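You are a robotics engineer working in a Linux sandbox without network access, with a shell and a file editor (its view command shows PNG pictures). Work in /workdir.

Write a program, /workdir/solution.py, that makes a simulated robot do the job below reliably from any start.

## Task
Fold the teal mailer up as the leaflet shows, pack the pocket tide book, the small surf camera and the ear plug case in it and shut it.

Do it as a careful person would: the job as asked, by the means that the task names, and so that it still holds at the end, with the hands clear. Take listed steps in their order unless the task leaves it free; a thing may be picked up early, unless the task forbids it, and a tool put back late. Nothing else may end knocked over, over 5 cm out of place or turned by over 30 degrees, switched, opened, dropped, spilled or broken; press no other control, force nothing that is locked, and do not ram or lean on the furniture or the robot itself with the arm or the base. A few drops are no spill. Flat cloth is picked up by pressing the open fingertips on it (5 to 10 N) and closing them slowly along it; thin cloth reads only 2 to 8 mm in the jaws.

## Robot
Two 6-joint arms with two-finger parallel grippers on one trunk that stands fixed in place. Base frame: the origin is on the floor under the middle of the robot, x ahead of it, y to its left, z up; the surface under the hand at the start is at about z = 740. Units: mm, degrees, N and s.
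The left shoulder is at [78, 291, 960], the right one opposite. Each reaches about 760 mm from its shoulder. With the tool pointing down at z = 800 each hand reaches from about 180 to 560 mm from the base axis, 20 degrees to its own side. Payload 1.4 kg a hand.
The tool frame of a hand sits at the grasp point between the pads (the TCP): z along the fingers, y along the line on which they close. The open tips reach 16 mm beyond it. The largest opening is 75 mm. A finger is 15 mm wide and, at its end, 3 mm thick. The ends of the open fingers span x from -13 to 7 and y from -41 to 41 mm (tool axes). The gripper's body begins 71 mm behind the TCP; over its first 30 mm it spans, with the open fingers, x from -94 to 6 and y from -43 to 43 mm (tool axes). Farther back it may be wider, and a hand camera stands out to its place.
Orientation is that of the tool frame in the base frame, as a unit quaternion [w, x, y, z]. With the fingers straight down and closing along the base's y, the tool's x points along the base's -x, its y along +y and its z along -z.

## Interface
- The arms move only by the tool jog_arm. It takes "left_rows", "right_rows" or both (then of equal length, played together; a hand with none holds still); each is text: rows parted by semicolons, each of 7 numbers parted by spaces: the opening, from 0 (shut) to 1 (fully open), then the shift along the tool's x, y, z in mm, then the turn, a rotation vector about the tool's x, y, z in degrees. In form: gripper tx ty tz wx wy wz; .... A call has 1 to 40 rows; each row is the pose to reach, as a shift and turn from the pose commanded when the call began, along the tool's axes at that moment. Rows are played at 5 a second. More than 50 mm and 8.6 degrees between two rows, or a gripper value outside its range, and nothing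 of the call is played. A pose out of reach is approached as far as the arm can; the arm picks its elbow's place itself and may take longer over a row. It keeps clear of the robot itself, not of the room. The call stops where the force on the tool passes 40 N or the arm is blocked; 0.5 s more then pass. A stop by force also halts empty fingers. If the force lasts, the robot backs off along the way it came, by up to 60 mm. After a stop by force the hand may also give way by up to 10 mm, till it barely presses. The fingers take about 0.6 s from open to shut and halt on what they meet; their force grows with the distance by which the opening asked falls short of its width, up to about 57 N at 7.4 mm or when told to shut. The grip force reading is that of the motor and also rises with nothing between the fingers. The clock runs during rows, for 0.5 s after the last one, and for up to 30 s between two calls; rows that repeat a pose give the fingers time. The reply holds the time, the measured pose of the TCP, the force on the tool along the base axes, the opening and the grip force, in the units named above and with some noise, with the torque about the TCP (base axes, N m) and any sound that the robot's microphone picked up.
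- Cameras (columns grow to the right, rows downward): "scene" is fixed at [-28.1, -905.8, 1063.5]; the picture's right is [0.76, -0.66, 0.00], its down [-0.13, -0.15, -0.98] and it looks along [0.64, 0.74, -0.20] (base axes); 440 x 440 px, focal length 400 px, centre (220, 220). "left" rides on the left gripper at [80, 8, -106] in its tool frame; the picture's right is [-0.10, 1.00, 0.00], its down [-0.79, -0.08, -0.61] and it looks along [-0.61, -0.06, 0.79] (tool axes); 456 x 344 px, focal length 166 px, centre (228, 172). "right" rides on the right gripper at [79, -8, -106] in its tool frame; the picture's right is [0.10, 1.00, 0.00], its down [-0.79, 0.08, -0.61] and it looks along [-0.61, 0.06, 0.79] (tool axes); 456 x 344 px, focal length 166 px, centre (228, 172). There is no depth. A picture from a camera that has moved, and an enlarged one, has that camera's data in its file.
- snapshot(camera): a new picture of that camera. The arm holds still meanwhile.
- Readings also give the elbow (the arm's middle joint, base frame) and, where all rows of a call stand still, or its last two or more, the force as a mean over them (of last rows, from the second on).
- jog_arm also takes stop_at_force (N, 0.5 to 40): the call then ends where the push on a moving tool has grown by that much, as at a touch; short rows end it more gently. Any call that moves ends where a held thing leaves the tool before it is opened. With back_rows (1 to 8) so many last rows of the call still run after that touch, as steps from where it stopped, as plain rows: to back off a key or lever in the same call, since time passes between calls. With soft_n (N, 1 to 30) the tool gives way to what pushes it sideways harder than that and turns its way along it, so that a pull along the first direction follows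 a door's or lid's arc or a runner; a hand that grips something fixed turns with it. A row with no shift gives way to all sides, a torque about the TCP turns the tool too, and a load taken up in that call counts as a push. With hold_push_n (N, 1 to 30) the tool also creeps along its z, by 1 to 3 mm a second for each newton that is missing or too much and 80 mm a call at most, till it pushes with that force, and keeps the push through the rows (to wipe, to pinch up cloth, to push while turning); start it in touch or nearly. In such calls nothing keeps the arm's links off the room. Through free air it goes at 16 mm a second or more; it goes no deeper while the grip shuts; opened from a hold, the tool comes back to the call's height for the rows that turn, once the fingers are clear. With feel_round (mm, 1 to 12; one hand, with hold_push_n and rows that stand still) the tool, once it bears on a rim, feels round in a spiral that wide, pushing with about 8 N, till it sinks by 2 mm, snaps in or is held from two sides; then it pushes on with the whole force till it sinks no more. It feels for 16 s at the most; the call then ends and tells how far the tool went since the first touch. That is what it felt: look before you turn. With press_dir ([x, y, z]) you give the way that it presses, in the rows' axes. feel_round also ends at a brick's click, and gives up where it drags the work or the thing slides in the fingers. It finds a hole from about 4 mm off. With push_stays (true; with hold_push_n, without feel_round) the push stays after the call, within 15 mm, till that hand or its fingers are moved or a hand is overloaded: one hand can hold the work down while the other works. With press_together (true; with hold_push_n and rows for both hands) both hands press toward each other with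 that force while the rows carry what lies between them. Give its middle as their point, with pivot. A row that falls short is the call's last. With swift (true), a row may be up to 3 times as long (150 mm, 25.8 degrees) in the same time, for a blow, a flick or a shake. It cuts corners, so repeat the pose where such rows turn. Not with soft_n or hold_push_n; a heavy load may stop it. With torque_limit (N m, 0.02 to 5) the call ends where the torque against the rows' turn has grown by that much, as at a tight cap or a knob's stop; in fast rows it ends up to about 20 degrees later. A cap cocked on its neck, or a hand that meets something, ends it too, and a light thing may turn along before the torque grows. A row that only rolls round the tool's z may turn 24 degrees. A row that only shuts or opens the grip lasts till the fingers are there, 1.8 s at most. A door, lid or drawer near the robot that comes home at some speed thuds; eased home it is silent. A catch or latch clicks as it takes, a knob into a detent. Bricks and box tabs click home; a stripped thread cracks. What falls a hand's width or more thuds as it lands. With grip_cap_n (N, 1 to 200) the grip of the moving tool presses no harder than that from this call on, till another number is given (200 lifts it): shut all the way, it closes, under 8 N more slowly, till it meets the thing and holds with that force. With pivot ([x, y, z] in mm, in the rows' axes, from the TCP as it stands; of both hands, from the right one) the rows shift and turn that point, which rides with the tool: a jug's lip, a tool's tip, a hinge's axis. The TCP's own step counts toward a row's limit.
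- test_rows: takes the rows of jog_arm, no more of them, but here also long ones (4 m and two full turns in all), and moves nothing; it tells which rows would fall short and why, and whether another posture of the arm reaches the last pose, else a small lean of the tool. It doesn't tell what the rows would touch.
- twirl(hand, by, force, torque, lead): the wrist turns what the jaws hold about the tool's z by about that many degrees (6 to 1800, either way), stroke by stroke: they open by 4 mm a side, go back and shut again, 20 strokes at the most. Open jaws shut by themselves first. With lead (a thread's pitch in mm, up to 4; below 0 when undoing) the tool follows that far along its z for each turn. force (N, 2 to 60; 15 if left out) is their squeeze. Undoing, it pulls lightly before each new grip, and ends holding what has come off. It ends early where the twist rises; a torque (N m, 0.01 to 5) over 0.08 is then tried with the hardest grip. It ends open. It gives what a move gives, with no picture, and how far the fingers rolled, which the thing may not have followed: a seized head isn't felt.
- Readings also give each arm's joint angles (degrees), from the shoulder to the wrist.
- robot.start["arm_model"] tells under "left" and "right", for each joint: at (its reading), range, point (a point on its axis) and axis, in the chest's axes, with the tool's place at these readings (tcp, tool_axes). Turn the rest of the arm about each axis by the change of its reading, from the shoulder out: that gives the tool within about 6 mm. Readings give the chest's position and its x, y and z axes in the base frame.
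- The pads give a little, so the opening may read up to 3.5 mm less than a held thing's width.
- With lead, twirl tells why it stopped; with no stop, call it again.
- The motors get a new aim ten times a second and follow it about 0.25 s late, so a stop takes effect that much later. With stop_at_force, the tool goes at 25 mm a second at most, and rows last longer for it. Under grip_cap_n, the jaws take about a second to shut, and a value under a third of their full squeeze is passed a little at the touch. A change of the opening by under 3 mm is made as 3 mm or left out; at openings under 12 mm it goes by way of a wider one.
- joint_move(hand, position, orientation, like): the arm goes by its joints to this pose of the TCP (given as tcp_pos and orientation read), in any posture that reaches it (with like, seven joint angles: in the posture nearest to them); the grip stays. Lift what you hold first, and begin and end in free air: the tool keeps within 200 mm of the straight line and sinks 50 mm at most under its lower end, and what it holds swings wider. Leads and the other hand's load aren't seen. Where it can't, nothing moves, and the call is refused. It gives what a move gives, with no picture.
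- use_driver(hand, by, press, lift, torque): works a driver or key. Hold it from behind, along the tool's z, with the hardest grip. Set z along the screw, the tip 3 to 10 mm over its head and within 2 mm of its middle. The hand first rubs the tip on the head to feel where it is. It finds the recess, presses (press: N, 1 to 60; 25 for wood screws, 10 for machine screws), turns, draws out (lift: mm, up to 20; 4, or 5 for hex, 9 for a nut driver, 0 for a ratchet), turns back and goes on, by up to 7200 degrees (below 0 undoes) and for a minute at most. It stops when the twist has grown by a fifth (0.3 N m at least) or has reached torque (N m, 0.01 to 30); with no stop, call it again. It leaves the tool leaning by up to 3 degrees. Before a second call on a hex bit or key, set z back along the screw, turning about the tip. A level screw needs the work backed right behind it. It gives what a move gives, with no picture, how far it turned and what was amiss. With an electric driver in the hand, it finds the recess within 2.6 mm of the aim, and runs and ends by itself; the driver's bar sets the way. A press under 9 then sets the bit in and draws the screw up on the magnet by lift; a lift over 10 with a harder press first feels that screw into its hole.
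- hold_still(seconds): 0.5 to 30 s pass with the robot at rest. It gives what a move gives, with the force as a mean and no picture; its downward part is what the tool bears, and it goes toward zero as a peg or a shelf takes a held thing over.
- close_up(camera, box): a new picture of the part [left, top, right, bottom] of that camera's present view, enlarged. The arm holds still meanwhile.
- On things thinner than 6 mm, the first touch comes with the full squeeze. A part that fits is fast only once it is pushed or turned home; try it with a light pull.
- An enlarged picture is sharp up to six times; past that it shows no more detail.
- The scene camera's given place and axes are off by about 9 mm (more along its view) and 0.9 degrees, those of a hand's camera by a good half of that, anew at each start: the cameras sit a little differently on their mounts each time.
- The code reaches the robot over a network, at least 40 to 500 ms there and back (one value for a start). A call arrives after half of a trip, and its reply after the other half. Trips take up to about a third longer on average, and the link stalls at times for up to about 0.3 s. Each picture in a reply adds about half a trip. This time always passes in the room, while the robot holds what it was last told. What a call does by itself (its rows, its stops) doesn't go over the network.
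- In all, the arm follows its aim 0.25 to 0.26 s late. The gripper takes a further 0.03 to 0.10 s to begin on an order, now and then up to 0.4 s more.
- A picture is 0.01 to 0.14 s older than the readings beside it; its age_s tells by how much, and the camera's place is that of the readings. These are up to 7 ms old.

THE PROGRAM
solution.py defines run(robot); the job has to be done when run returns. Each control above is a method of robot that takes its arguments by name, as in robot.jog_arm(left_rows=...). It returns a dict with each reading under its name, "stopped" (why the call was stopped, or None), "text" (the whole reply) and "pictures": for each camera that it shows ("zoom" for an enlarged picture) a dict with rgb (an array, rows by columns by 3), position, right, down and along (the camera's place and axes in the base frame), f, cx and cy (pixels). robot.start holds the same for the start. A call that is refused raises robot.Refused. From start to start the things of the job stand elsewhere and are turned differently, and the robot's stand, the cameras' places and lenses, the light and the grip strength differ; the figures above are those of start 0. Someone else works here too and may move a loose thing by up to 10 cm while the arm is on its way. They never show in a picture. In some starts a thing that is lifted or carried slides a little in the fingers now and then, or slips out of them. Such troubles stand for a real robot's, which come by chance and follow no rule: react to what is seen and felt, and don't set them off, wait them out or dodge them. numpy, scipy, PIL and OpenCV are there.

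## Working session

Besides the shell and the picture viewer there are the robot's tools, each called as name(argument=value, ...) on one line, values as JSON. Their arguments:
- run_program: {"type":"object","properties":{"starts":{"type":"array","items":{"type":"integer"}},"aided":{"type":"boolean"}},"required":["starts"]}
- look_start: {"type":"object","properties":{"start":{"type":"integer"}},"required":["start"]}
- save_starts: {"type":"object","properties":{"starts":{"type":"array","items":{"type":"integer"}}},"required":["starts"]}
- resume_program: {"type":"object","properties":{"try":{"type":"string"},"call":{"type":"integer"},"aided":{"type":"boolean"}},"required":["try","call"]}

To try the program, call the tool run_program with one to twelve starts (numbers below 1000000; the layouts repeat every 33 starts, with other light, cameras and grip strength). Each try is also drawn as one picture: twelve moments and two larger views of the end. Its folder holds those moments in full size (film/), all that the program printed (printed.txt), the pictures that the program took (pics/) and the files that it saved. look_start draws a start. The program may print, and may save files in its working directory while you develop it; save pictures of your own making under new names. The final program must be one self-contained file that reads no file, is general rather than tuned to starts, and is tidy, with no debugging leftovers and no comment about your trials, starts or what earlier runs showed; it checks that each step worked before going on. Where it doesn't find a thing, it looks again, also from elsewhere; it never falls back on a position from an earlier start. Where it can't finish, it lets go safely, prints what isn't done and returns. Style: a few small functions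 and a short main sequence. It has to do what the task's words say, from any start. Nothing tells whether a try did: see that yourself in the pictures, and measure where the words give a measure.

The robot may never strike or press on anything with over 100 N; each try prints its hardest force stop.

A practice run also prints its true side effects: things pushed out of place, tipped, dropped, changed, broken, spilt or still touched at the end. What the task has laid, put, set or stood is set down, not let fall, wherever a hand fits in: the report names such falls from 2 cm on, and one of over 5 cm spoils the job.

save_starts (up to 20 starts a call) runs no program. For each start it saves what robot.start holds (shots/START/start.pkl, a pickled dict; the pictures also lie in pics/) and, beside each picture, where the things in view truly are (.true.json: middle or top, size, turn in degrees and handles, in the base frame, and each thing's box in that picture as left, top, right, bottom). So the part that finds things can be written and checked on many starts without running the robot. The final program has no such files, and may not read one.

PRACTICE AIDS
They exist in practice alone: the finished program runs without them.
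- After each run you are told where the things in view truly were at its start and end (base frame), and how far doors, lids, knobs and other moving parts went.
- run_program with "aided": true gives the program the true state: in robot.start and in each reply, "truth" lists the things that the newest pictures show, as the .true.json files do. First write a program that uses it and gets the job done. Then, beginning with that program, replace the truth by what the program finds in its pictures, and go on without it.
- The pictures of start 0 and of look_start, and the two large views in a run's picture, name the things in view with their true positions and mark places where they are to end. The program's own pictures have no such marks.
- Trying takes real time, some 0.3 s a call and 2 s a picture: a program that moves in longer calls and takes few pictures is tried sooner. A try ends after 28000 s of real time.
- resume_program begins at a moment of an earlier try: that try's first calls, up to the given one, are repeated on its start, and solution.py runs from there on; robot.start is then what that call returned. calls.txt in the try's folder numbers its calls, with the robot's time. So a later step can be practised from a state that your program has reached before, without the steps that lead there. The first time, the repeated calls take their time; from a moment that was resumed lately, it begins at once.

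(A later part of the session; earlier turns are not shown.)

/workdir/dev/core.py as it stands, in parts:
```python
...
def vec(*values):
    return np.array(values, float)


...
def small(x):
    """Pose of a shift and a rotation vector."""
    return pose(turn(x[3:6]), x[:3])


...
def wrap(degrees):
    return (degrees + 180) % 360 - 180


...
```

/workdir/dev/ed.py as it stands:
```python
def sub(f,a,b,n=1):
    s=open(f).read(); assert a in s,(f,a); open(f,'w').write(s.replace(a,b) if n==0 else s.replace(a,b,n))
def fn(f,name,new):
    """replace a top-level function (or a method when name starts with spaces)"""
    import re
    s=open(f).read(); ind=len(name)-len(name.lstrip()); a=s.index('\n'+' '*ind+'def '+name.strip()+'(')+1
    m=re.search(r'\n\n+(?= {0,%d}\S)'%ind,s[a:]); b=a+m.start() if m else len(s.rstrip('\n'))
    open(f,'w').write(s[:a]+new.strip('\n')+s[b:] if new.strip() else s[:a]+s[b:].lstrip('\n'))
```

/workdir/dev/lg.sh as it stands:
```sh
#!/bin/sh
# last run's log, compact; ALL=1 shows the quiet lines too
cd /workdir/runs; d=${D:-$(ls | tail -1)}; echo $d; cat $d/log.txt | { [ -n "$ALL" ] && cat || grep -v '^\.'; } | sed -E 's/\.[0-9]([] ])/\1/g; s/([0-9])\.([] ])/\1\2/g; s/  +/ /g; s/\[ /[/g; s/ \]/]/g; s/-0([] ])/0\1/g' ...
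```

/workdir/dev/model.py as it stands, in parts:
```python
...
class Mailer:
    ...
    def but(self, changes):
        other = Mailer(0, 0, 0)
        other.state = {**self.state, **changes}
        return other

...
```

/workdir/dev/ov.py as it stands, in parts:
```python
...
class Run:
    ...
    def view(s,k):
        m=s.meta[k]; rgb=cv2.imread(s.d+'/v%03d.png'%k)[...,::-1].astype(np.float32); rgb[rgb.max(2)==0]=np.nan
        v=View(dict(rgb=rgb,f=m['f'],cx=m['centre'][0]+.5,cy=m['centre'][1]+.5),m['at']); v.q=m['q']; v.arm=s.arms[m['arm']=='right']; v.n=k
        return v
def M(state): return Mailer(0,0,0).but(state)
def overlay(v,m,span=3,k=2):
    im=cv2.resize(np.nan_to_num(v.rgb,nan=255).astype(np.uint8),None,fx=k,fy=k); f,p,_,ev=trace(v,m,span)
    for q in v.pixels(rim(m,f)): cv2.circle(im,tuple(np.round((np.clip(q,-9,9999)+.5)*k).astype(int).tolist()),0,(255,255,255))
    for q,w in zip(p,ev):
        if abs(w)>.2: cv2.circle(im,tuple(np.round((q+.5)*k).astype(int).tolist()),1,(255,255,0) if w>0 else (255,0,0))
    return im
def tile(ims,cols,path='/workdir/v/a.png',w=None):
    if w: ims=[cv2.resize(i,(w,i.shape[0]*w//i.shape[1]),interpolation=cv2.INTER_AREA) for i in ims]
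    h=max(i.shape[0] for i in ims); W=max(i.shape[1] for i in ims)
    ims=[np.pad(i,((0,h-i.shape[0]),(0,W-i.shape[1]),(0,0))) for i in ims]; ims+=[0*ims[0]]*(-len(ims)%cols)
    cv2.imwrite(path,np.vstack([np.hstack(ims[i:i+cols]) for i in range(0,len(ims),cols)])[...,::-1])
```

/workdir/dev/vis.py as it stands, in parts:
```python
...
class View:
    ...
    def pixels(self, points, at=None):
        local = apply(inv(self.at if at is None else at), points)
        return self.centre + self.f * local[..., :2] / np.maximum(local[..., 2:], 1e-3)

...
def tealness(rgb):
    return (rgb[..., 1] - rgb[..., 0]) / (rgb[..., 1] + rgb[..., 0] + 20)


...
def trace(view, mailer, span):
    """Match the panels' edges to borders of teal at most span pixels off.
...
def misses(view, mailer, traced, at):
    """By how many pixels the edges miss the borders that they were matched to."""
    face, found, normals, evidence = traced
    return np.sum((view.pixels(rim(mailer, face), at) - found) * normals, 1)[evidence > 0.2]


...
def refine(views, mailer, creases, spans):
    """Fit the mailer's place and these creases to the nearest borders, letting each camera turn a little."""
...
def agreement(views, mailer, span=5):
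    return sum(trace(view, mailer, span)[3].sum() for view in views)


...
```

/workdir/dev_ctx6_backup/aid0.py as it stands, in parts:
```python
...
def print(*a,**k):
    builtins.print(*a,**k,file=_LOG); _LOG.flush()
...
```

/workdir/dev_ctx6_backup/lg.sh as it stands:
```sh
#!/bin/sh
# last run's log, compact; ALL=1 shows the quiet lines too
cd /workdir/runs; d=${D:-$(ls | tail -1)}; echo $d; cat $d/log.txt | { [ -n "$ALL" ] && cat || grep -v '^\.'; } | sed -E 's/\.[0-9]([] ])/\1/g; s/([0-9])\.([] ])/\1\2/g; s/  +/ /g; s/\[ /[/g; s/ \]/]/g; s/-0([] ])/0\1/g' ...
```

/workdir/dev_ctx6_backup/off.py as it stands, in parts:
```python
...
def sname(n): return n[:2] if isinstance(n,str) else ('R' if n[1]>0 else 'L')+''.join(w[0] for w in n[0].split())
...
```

```bash
cd /workdir/dev; W=260 ./lg.sh 150 | grep -v located
```

```text
069_start18
sight True [-1 3 1]
sight True [-2 -1 3]
calibration 18 [0 0 0 -1 0 0 0 0 -1 0 0 0 0 0 0 2 0 -6] [0 0 0 -4 0 -3 0 0 1 0 0 0 0 0 0 2 0 -1] [1 1 1 0 0 0]
calibration 18 [0 0 0 0 0 0 0 0 -1 0 0 0 0 0 0 1 0 -5] [0 0 0 -4 -1 -3 0 0 0 0 0 0 0 0 0 2 0 -1] [0 1 1 0 0 0]
edge 230 wood [184 140 90] spots [-6 -29] [0 1] [-14 -1]
OK finding the mailer t45
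 err [1 2] -7
OK setting the case aside t73
 err [8 -8] -0
OK setting the book aside t91
 err [2 -2] 0
OK setting the camera aside t111
 see (442 86 176) err(3 -2 -0)
stroke [442 85 176] [405 135 126]
 touch left 3 4.8
 touch right 3 4.3
 see (394 86 149) err(3 -6 -0)
stroke [394 85 149] [405 135 99]
 touch left 3 4.8
 touch right 3 4.4
 see (402 132 108) err(1 -1 -1)
stroke [402 131 108] [405 135 0]
 touch left 3 4.5
 touch right 3 4.8
 see (396 107 20) err(5 -4 -1)
stroke [396 106 20] [400 80 0]
 touch left 3 7.1
 touch right 3 4.3
 see (405 78 2) err(2 -1 -1)
OK placing the blank t221
 touch right 15 3.0
 touch left 5 6.5
under -22.09469391194733 17.590427024788855
 see (406 77 2) err(1 -1 0) ba90/90
OK raising the back wall t286
 touch left 16 5.2
 touch right 5 4.9
under -38.97615335502033 34.464427502917786
 see (406 80 3) err(0 1 -0) fr0/1 ba88/87
AGAIN raising the front wall
 touch left 16 5.3
 touch right 5 4.9
under -7.65756541500366 9.98514740663063
TROUBLE raising the front wall a move was stopped: stopped in row 9 (left hand): the force on the tool passed its limit at 40 N (the readings are from after the stop); the commanded pose is now the measured one
 see (404 153 19) err(-61 48 -18)
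 touch left 16 5.2
 see (405 156 20) err(4 1 -0) fr86/86 ba81/80
OK raising the front wall t443
 see (431 94 -89) err(99 -16 38) fr86/50 ba80/90
OK turning the mailer t473
 see (434 94 -91) err(16 -37 9) Lfe95/5 Lbe84/28 fr85/84 ba90/93
OK folding the left ears t556
 see (436 94 -91) err(3 0 0) Rfe95/96 Rbe86/83 fr86/83 ba91/90
OK folding the right ears t640
 touch right 5 3.8
under -22.710543818936003 27.997165142069072
 see (436 94 -91) err(87 12 -38) Ro0/41
AGAIN folding the right outer wall
 touch right 5 4.0
under -27.587784645743824 32.158520671548246
 see (437 94 -91) err(-7 -2 2) Ro0/28
AGAIN folding the right outer wall
 touch right 5 3.9
under -27.20421046945333 31.20559547840182
 see (437 94 -91) err(73 19 -41) Ro0/90
AGAIN folding the right outer wall
 touch right 5 4.0
under -27.77278598492242 32.032185931421935
 see (437 93 -91) err(17 -10 8) Ro0/90
AGAIN folding the right outer wall
```

```bash
cd /workdir/dev; cat > t16.py <<'E'
from ov import *
r=Run(sys.argv[1]); R=[x for x in r.records if x['kind']=='mailer']; ims=[]
for i in map(int,sys.argv[2:]):
    x=R[i]; print(i,x['creases'],x['views'])
    for k in x['views']: ims.append(overlay(r.view(k),M(x['true']),3,1))
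tile(ims,4,w=456)
E
python3 t16.py 69 5 8 9 10 11 12
```

```text
5 ('back',) [38, 39]
8 ('front', 'back') [44, 45]
9 ('front', 'back') [46, 47]
10 (('front ear', -1), ('back ear', -1), 'front', 'back') [48, 49]
11 (('front ear', 1), ('back ear', 1), 'front', 'back') [50, 51]
12 (('outer', 1),) [52, 53]
```

View /workdir/v/a.png

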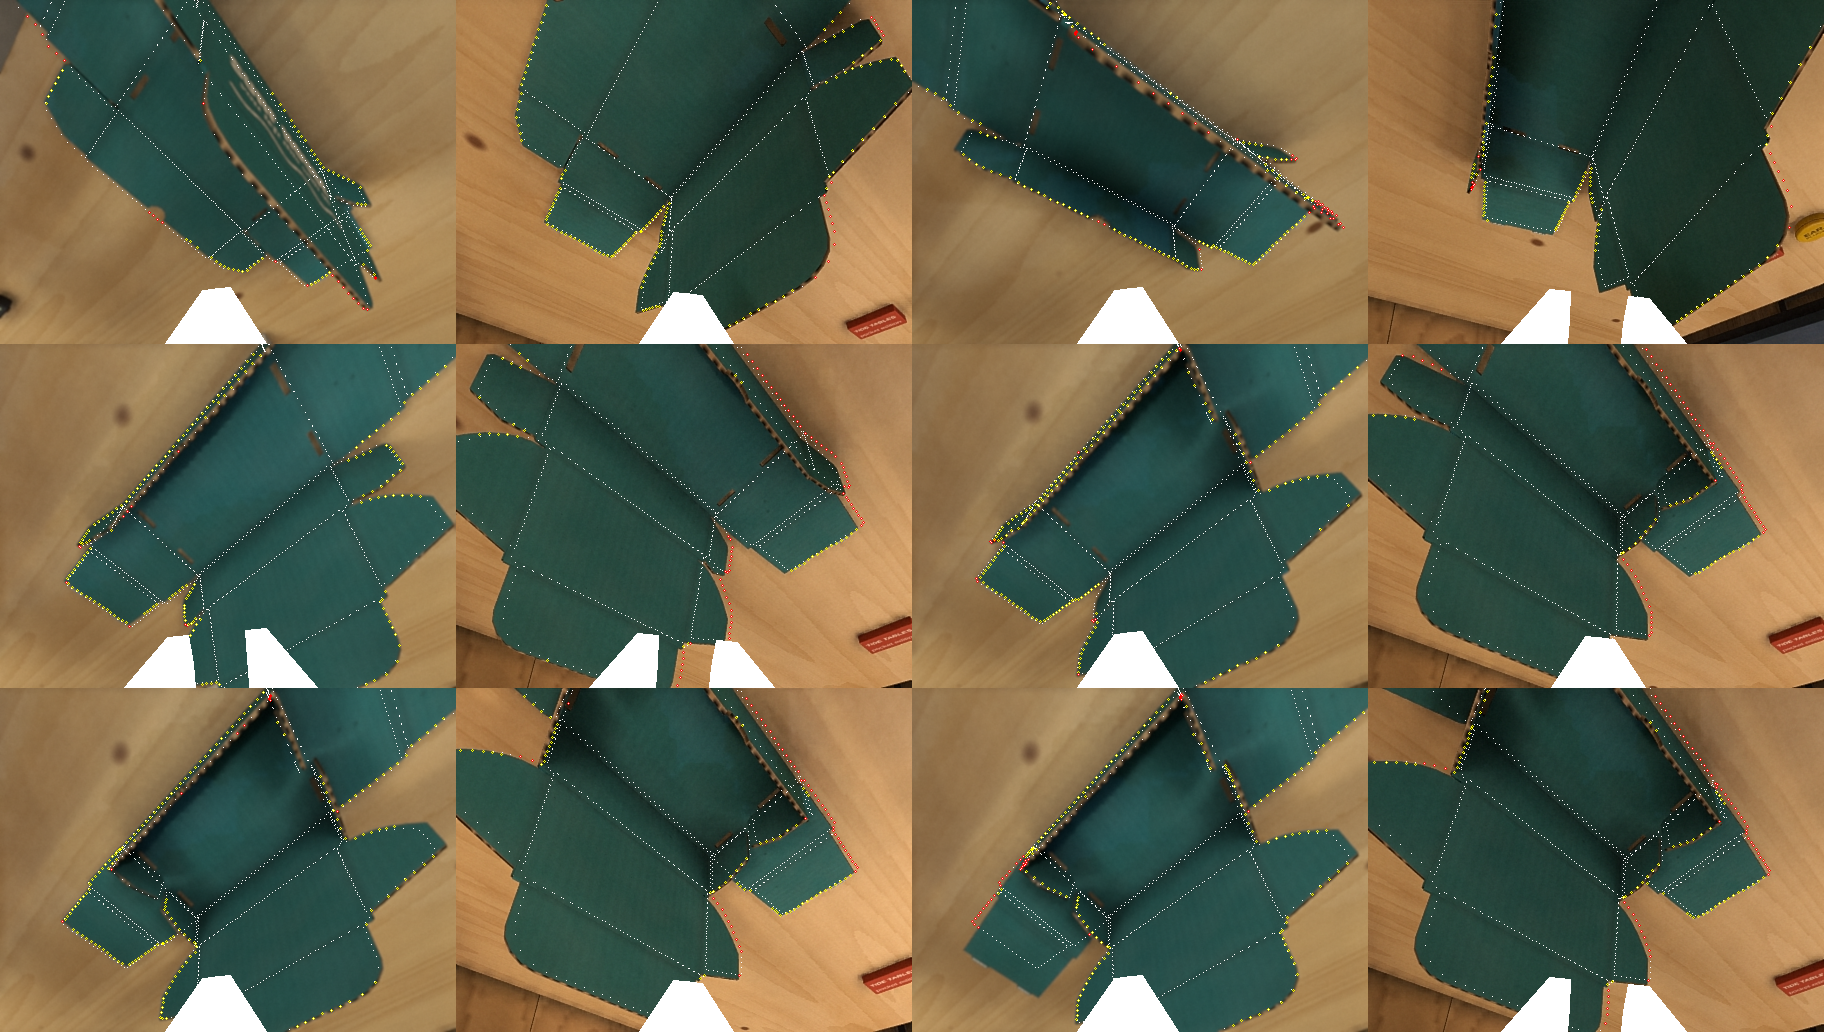

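```bash
cd /workdir/dev; python3 - <<'E'
from ed import *
fn('vis.py','search_place','''
def cover(views, mailer):
    """By how many pixels the teal outweighs the rest within the mailer's silhouette."""
    shapes, total = mailer.shapes().values(), 0
    for view in views:
        mask = np.zeros(view.teal.shape, np.uint8)
        for shape in shapes:
            cv2.fillConvexPoly(mask, (np.clip(view.pixels(shape), -3000, 3000) * 8).astype(np.int32), 1, shift=4)
        total += 4 * view.teal[mask > 0].sum()
    return total


def climb(views, mailer, names, steps):
    """Change these of the mailer's measures, by ever smaller steps, while its silhouette fits better."""
    best = cover(views, mailer)
    for step in steps:
        before = -np.inf
        while best > before + 50:
            before = best
            for name in names:
                for change in vec(step, -step) * (1 if name in ("x", "y") else 0.5):
                    moved = mailer.but({name: mailer[name] + change})
                    score = cover(views, moved)
                    if score > best + 15:
                        best, mailer = score, moved
                        break
    return mailer
''')
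fn('vis.py','fit_mailer','''
def scan(views, mailer, name):
    """The angle of a crease, over its whole range, that fits best."""
    trials = [mailer.but({name: angle}) for angle in range(-20, 130, 3)]
    return max(trials, key=lambda m: cover(views, m) / 40 + agreement(views, m) - abs(m[name] - mailer[name]) / 50)


def fit_mailer(views, guess, creases):
    """The mailer's place and the angles of these creases."""
    place = ["x", "y", "yaw"]
    for view in views:
        view.teal = np.nan_to_num(np.clip((tealness(view.rgb[::2, ::2]) - 0.06) / 0.06, -1, 1))
    coarse = guess
    for name in creases:
        coarse = max((coarse.but({name: angle}) for angle in (coarse[name], *range(0, 91, 15))), key=lambda m: cover(views, m) // 500)
    mailer = max((climb(views, start, place, (32, 16, 8, 4)) for start in (guess, coarse)), key=lambda m: cover(views, m))
    mailer = refine(views, climb(views, mailer, place + list(creases), (8, 4, 2)), [], (6,))
    for name in creases:
        mailer = scan(views, mailer, name)
    return refine(views, mailer, creases, (6, 4))
''')
E
cat > t17.py <<'E'
from ov import *
import time
ims=[]
for arg in sys.argv[1:]:
  n,*sel=arg.split(':'); r=Run(n); R=[x for x in r.records if x['kind']=='mailer']
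  for i,x in enumerate(R):
    if sel and str(i) not in sel: continue
    vs=[r.view(k) for k in x['views']]; t0=time.time(); f=fit_mailer(vs,M(x['guess']),x['creases']); t=M(x['true'] or x['fit'])
    print(n,i,'err(%.0f %.0f %.1f)'%(f['x']-t['x'],f['y']-t['y'],wrap(f['yaw']-t['yaw'])),*['%s%.0f/%.0f'%(sname(c),t[c],f[c]) for c in x['creases']],'%.1fs'%(time.time()-t0))
    if sel: ims+=[overlay(v,f,3,1) for v in vs]
if ims: tile(ims,4,w=456)
E
python3 t17.py 67 69
```

```text
67 0 err(2 1 -0.0) 0.4s
67 1 err(1 -1 0.0) 0.4s
67 2 err(0 -2 -0.6) 0.4s
67 3 err(1 1 -0.5) 0.4s
67 4 err(-3 1 -0.7) ba0/0 1.7s
67 5 err(-5 2 -0.6) ba0/0 1.6s
67 6 err(-4 4 -0.5) ba0/0 1.7s
67 7 err(-6 2 -0.9) ba0/-1 1.8s
69 0 err(3 -2 -0.1) 0.3s
69 1 err(3 -6 -0.3) 0.4s
69 2 err(1 -1 -1.0) 0.4s
69 3 err(5 -4 -1.0) 0.5s
69 4 err(2 -1 -0.6) 0.3s
69 5 err(1 0 1.1) ba90/89 1.8s
69 6 err(-1 2 1.0) fr0/-2 ba88/88 3.1s
69 7 err(-1 40 -10.9) 0.6s
69 8 err(3 -4 -1.1) fr86/86 ba81/80 3.2s
69 9 err(3 4 -0.6) fr86/84 ba80/80 3.1s
69 10 err(5 -8 -0.9) Lfe95/95 Lbe84/84 fr85/82 ba90/90 5.7s
69 11 err(1 -5 -0.5) Rfe95/5 Rbe86/86 fr86/78 ba91/90 5.6s
69 12 err(-5 -8 2.2) Ro0/30 1.8s
69 13 err(-8 -1 2.2) Ro0/31 1.8s
69 14 err(-8 -2 0.6) Ro0/41 1.8s
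69 15 err(-2 1 0.5) Ro0/44 2.0s
```

```bash
cd /workdir/dev; python3 t17.py 69:7:10:11:12
```

```text
69 7 err(-1 40 -10.9) 0.6s
69 10 err(5 -8 -0.9) Lfe95/95 Lbe84/84 fr85/82 ba90/90 5.5s
69 11 err(1 -5 -0.5) Rfe95/5 Rbe86/86 fr86/78 ba91/90 5.5s
69 12 err(-5 -8 2.2) Ro0/30 1.6s
```

View /workdir/v/a.png

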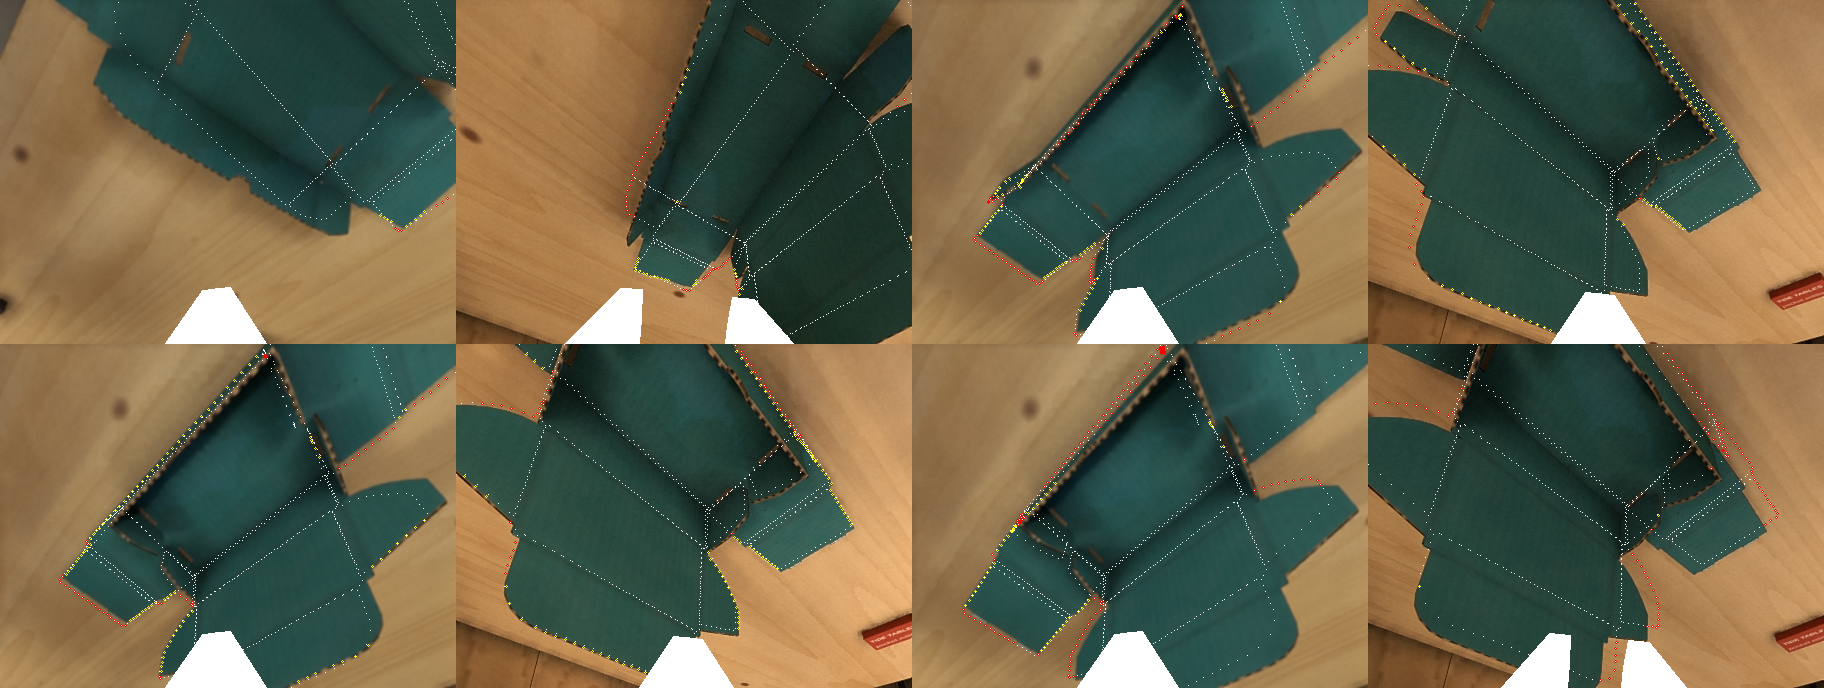

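```bash
cd /workdir/dev; cat > t18.py <<'E'
from ov import *
r=Run(69); R=[x for x in r.records if x['kind']=='mailer']; x=R[12]
vs=[r.view(k) for k in x['views']]; f=fit_mailer(vs,M(x['guess']),x['creases']); t=M(x['true']).but({('outer',1):30})
def sh(n,f): print(n,'err(%.0f %.0f %.1f)'%(f['x']-t['x'],f['y']-t['y'],wrap(f['yaw']-t['yaw'])),f['outer',1],[round(float(cover([v],f))) for v in vs],agreement(vs,f).round())
sh('true',t); sh('fit',f); g=M(x['guess']); sh('guess',g)
c=climb(vs,g,['x','y','yaw'],(32,16,8,4)); sh('climb',c)
for sp in ((6,),(6,4),(12,6,4)): sh('ref%s'%(sp,),refine(vs,t,[('outer',1)],sp))
ims=[]
for v in vs:
    mask = np.zeros(v.teal.shape, np.uint8)
    for shape in t.shapes().values(): cv2.fillConvexPoly(mask, (np.clip(v.pixels(shape), -3000, 3000) * 8).astype(np.int32), 1, shift=4)
    ims.append(cv2.resize(np.dstack([mask*255,(v.teal+1)*127,(v.teal+1)*127]).astype(np.uint8),None,fx=3,fy=3))
tile(ims,2)
E
python3 t18.py
```

```text
true err(0 0 0.0) 30 [71415, 75559] 181.0
fit err(-5 -8 2.2) 30.008988148526917 [62145, 67626] -109.0
guess err(0 0 0.0) 35 [69454, 72499] 114.0
climb err(4 0 0.0) 35 [69295, 75527] 186.0
ref(6,) err(-3 2 1.5) 30.96409760468579 [69161, 71650] 61.0
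ref(6, 4) err(-5 3 1.3) 30.29412003180168 [67427, 69863] -2.0
ref(12, 6, 4) err(-4 0 0.9) 32.76850936261387 [68896, 71991] 43.0
```

View /workdir/v/a.png

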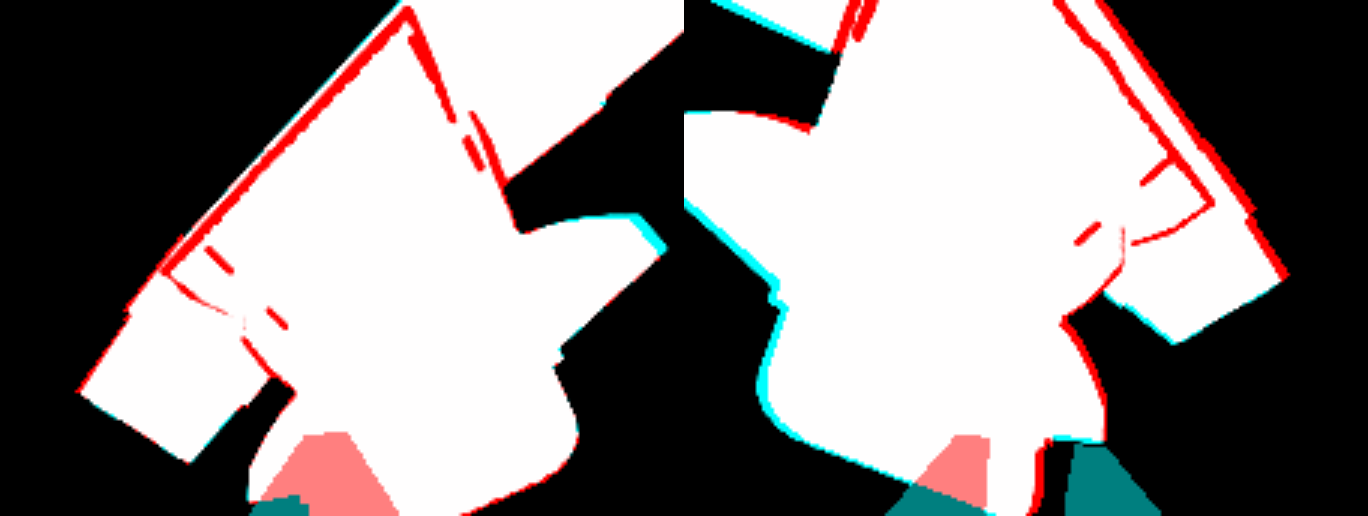

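```bash
cd /workdir/dev; python3 - <<'E'
from ed import *
fn('vis.py','refine','''
def refine(views, mailer, creases, spans):
    """Fit the mailer's place and these creases to the nearest borders, letting each camera shift a little."""
    names, told = ["x", "y", "yaw", *creases], [view.at for view in views]
    start = np.r_[[mailer[name] for name in names], np.zeros(6 * len(views))]
    spread, x = np.r_[[15] * len(names), [2, 2, 2, 0.3, 0.3, 0.3] * len(views)], 0 * start

    def settle(x):
        for view, at, by in zip(views, told, x[len(names):].reshape(-1, 6)):
            view.at = at @ small(by)
        return mailer.but(dict(zip(names, start + x)))

    def misfit(x):
        moved = settle(x)
        miss = np.concatenate([misses(view, moved, traced, view.at) for view, traced in zip(views, traces)])
        return np.r_[x / spread, np.arctan(miss / 2) * 0.6]

    for span in spans:
        traces = [trace(view, settle(x), span) for view in views]
        x = least_squares(misfit, x, x_scale=spread, max_nfev=10).x
    return settle(x)
''')
E
python3 t17.py 67 69;python3 t17.py 69:7:10:11:12
```

```text
67 0 err(0 1 0.0) 0.4s
67 1 err(-0 1 0.1) 0.4s
67 2 err(-1 0 -0.6) 0.5s
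67 3 err(-0 1 -0.7) 0.5s
67 4 err(-1 2 -0.6) ba0/-0 1.8s
67 5 err(-0 2 -0.6) ba0/-0 1.9s
67 6 err(-0 2 -0.6) ba0/-0 1.8s
67 7 err(-1 2 -0.6) ba0/-0 1.8s
69 0 err(2 -0 -0.1) 0.4s
69 1 err(1 -1 -0.2) 0.5s
69 2 err(1 0 -1.0) 0.4s
69 3 err(1 -0 -0.9) 0.4s
69 4 err(0 0 -0.6) 0.4s
69 5 err(2 1 0.1) ba90/90 1.8s
69 6 err(0 -1 0.0) fr0/-1 ba88/88 3.1s
69 7 err(-3 31 -10.0) 0.7s
69 8 err(2 1 -0.8) fr86/86 ba81/81 3.1s
69 9 err(1 -2 -0.6) fr86/85 ba80/80 3.0s
69 10 err(1 -2 0.1) Lfe95/90 Lbe84/84 fr85/84 ba90/90 5.3s
69 11 err(3 -1 0.1) Rfe95/22 Rbe86/86 fr86/84 ba91/90 5.6s
69 12 err(5 -0 -0.1) Ro0/25 1.8s
69 13 err(1 -2 0.2) Ro0/31 1.8s
69 14 err(1 -2 0.2) Ro0/41 1.9s
69 15 err(1 -2 0.1) Ro0/43 1.8s
69 7 err(-3 31 -10.0) 0.6s
69 10 err(1 -2 0.1) Lfe95/90 Lbe84/84 fr85/84 ba90/90 5.4s
69 11 err(3 -1 0.1) Rfe95/22 Rbe86/86 fr86/84 ba91/90 5.1s
69 12 err(5 -0 -0.1) Ro0/25 1.7s
```

View /workdir/v/a.png

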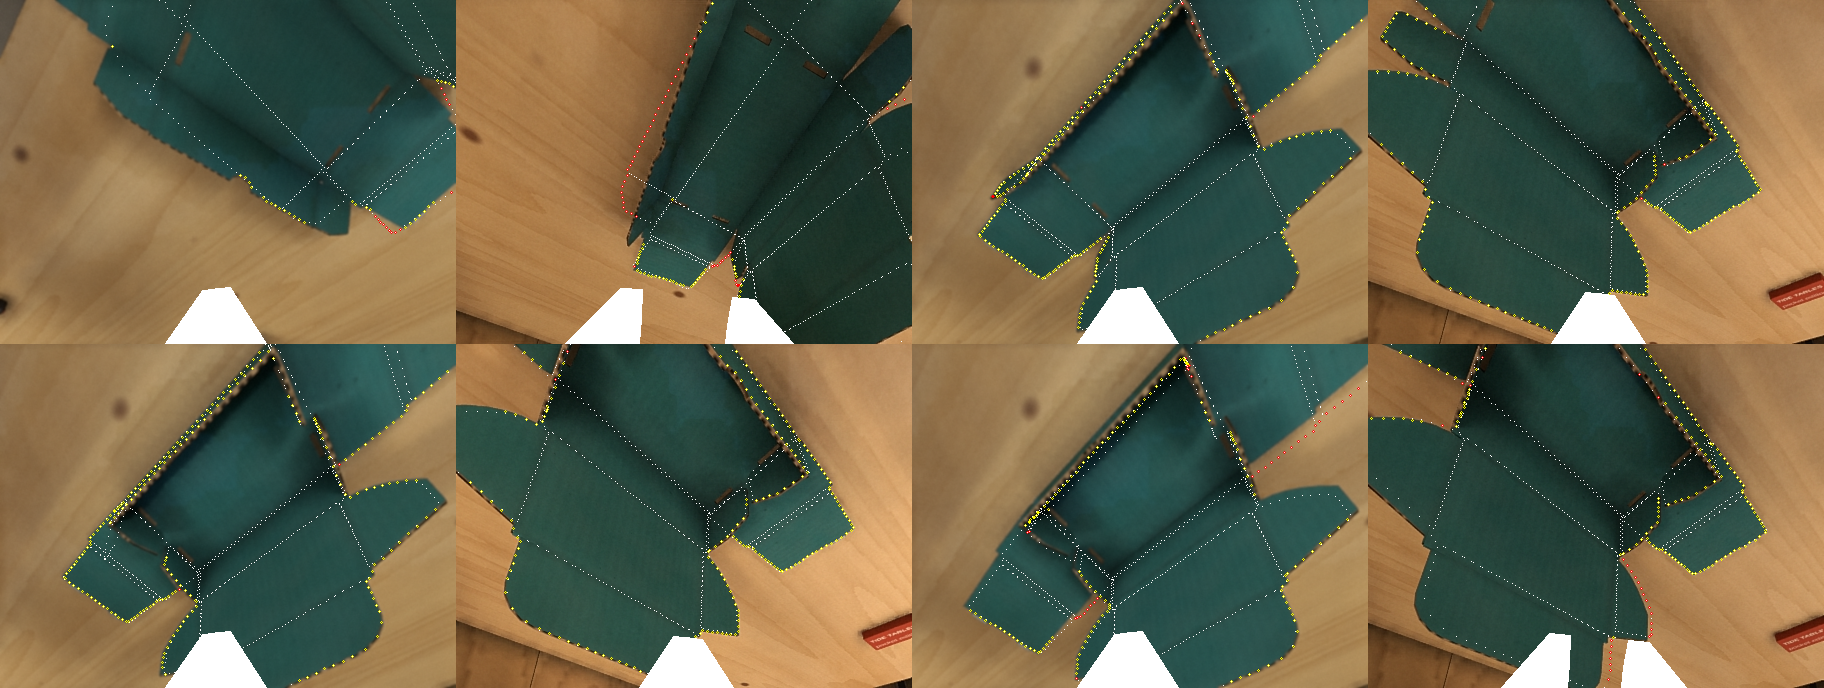

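```bash
cd /workdir/dev; ALL=1 W=230 ./lg.sh 1000 | awk '/OK raising the back/{f=1} /OK raising the front/{exit} f{print}' | cut -c1-200 | tail -52; sed -n 40,76p off.py
```

```text
.t341 l[273 382 974] e[3 2 0] F[4 -1 2] w0
.t342 r[373 59 1006] e[-2 2 4] F[-1 0 -1] w30
.t344 r[277 -383 975] e[7 -3 0] F[4 -1 0] w30
 see (406 80 3) err(0 1 -0) fr0/1 ba88/87
AGAIN raising the front wall
.t349 l[286 242 994] e[-1 -1 0] F[2 -1 2] w0
.t353 l[365 88 802] e[0 1 -1] F[-2 1 0] w0
.t354 l[362 94 799] e[-3 1 -4] F[4 -4 -1] w0
.t355 l[362 94 752] e[-3 1 -1] F[1 -2 2] w0
.t358 l[360 95 746] e[-5 2 2] F[-2 1 23] w0
 touch left 16 5.3
.t359 r[437 -29 791] e[1 1 6] F[5 4 0] w30
.t360 r[433 -31 752] e[-2 0 -2] F[-5 -3 2] w30
.t362 r[433 -31 749] e[-2 -1 4] F[-2 -2 9] w30
 touch right 5 4.9
.t364 r[433 -18 751] e[-1 3 6] F[1 -8 7] w31
.t368 r[436 -17 760] e[-3 7 1] F[2 -5 0] w30 fr10
under -7.65756541500366 9.98514740663063
.t371 r[430 -15 756] e[-6 -4 -3] F[-5 -2 2] w30
.t374 r[428 37 802] e[-5 0 -2] F[-3 -5 0] w30 M(399 78 5 t0) fr87 ba87
.t376 r[434 61 788] e[0 0 0] F[2 -1 0] w30 M(398 95 7 t0) fr111 |stopped in row 9 (left hand): the force on the tool passed its limit at 40 N (the readings are from after the stop); the commanded pose
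TROUBLE raising the front wall a move was stopped: stopped in row 9 (left hand): the force on the tool passed its limit at 40 N (the readings are from after the stop); the commanded pose is now the me
.t378 r[435 64 784] e[1 3 -3] F[-2 -1 0] w44 M(400 138 19 t0) fr72 ba84
.t381 r[433 14 911] e[-4 6 -4] F[0 1 -2] w44 fr67
.t382 r[275 -379 973] e[5 0 -1] F[4 -1 3] w44
.t384 l[362 99 748] e[0 0 -1] F[0 0 4] w0
.t388 l[342 94 903] e[0 1 -2] F[2 0 -2] w0
.t389 l[275 383 974] e[5 3 0] F[4 1 2] w0 M(396 147 18 t0) ba81 Rbe-20 Lbe-20
.t390 l[375 99 1004] e[0 0 2] F[-6 5 -4] w0
.t392 l[274 382 974] e[4 2 0] F[0 0 0] w0
.t394 r[374 63 1006] e[-2 3 4] F[-6 -6 -4] w44
.t396 r[277 -384 974] e[7 -4 0] F[3 -1 2] w44
 see (404 153 19) err(-61 48 -18)
.t398 l[244 277 995] e[0 0 0] F[1 2 2] w0
.t402 l[360 149 801] e[-3 1 -2] F[-2 1 1] w0
.t402 l[359 152 801] e[-1 -1 -3] F[3 -3 -2] w0
.t404 l[357 154 752] e[-4 0 -1] F[-1 0 2] w0
.t406 l[355 154 746] e[-5 0 2] F[0 0 25] w0
 touch left 16 5.2
.t408 r[480 -1 805] e[-3 -1 -4] F[8 1 -1] w44
.t410 r[456 70 765] e[-2 0 -1] F[0 1 0] w30
.t413 r[434 129 813] e[-7 10 8] F[-3 -4 2] w30 fr103
.t416 r[426 151 788] e[-1 -9 21] F[0 -8 11] w29 M(396 149 19 t0) fr143 Rfe-18 Lfe-18
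.t426 r[426 151 788] e[-1 -9 21] F[1 -8 10] w29 fr146 Rfe-26 Lfe-26
.t430 r[470 36 836] e[0 0 -3] F[-5 0 -1] w30 fr86 Rfe-11 Lfe-11
.t432 r[275 -379 970] e[5 0 -4] F[2 0 1] w30
.t437 l[244 278 996] e[0 0 1] F[2 -1 2] w0
.t438 l[374 176 1003] e[0 3 1] F[-4 2 -3] w0
.t440 l[276 381 974] e[6 1 0] F[4 1 1] w0
.t441 r[369 134 1005] e[-4 1 3] F[3 4 3] w30
.t443 r[275 -382 975] e[5 -2 0] F[2 0 1] w30
 see (405 156 20) err(4 1 -0) fr86/86 ba81/80
    for name,A in m.poses().items():
        d=dist_poly(apply(inv(A),P),PANELS[name][3]); i=d.argmin()
        if d[i]<lim: out.append('%s%.0f@%.0f'%(sname(name),d[i],-C[i,2]))
    z=P[:,2].min()-TABLE
    if z<lim: out.append('table%.0f'%z)
    return ' '.join(out)
def draw(path,scenes,scale=0.9):
    rows=[]
    for m,hands in scenes:
        c=m.frame[:3,3]+(0,0,80); ims=[]
        for ax in (np.array([[0,-1,0],[-1,0,0]]),np.array([[0,-1,0],[0,0,-1]]),np.array([[1,0,0],[0,0,-1]])):
            im=np.full((400,500,3),255,np.uint8); f=lambda p:np.round(((p-c)@ax.T)*scale+(250,230 if ax[1,2] else 200)).astype(np.int32)
            for s in m.shapes().values(): cv2.polylines(im,[f(s)],True,(140,140,0),1,cv2.LINE_AA)
            for T,o in hands:
                for p in hand_parts(o): cv2.polylines(im,[cv2.convexHull(f(apply(T,p)))],True,(0,0,200),1,cv2.LINE_AA)
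            ims.append(im)
        rows.append(np.hstack(ims))
    cv2.imwrite(path,np.vstack(rows))
class Dry:
    """records way points instead of moving"""
    def __init__(self): self.start=FakeRobot.start; self.log=[]
    def hold_still(self,**k): return {}
def dry():
    rob=Dry(); arms=both_arms(rob)
    def plan(self,way,speed):
        for p in way:
            T,o,f=(tuple(p)+(None,None))[:3] if isinstance(p,tuple) else (p,None,None)
            self.opening=self.opening if o is None else o; T=self.within(T); self.aim=T; self.q=self.joints(T); rob.log.append((self,T,self.opening))
        return []
    Arm.plan=plan; Arm.jump=lambda self,T: plan(self,[T],0)
    globals()['play']=lambda *a,**k: {}; globals()['look']=lambda *a: None
    return rob,arms
def report(rob,m,skip=(),lim=8):
    for arm,T,o in rob.log:
        c=' '.join(w for w in clear(T,o,m,lim).split() if not any(w.startswith(k) and not w[len(k)].isalpha() for k in skip))
        if c or not arm.reaches(T): print(arm.name[0],(T[:3,3]-m.frame[:3,3]).round(),o,c,'' if arm.reaches(T) else 'UNREACH')
    rob.log.clear()
```

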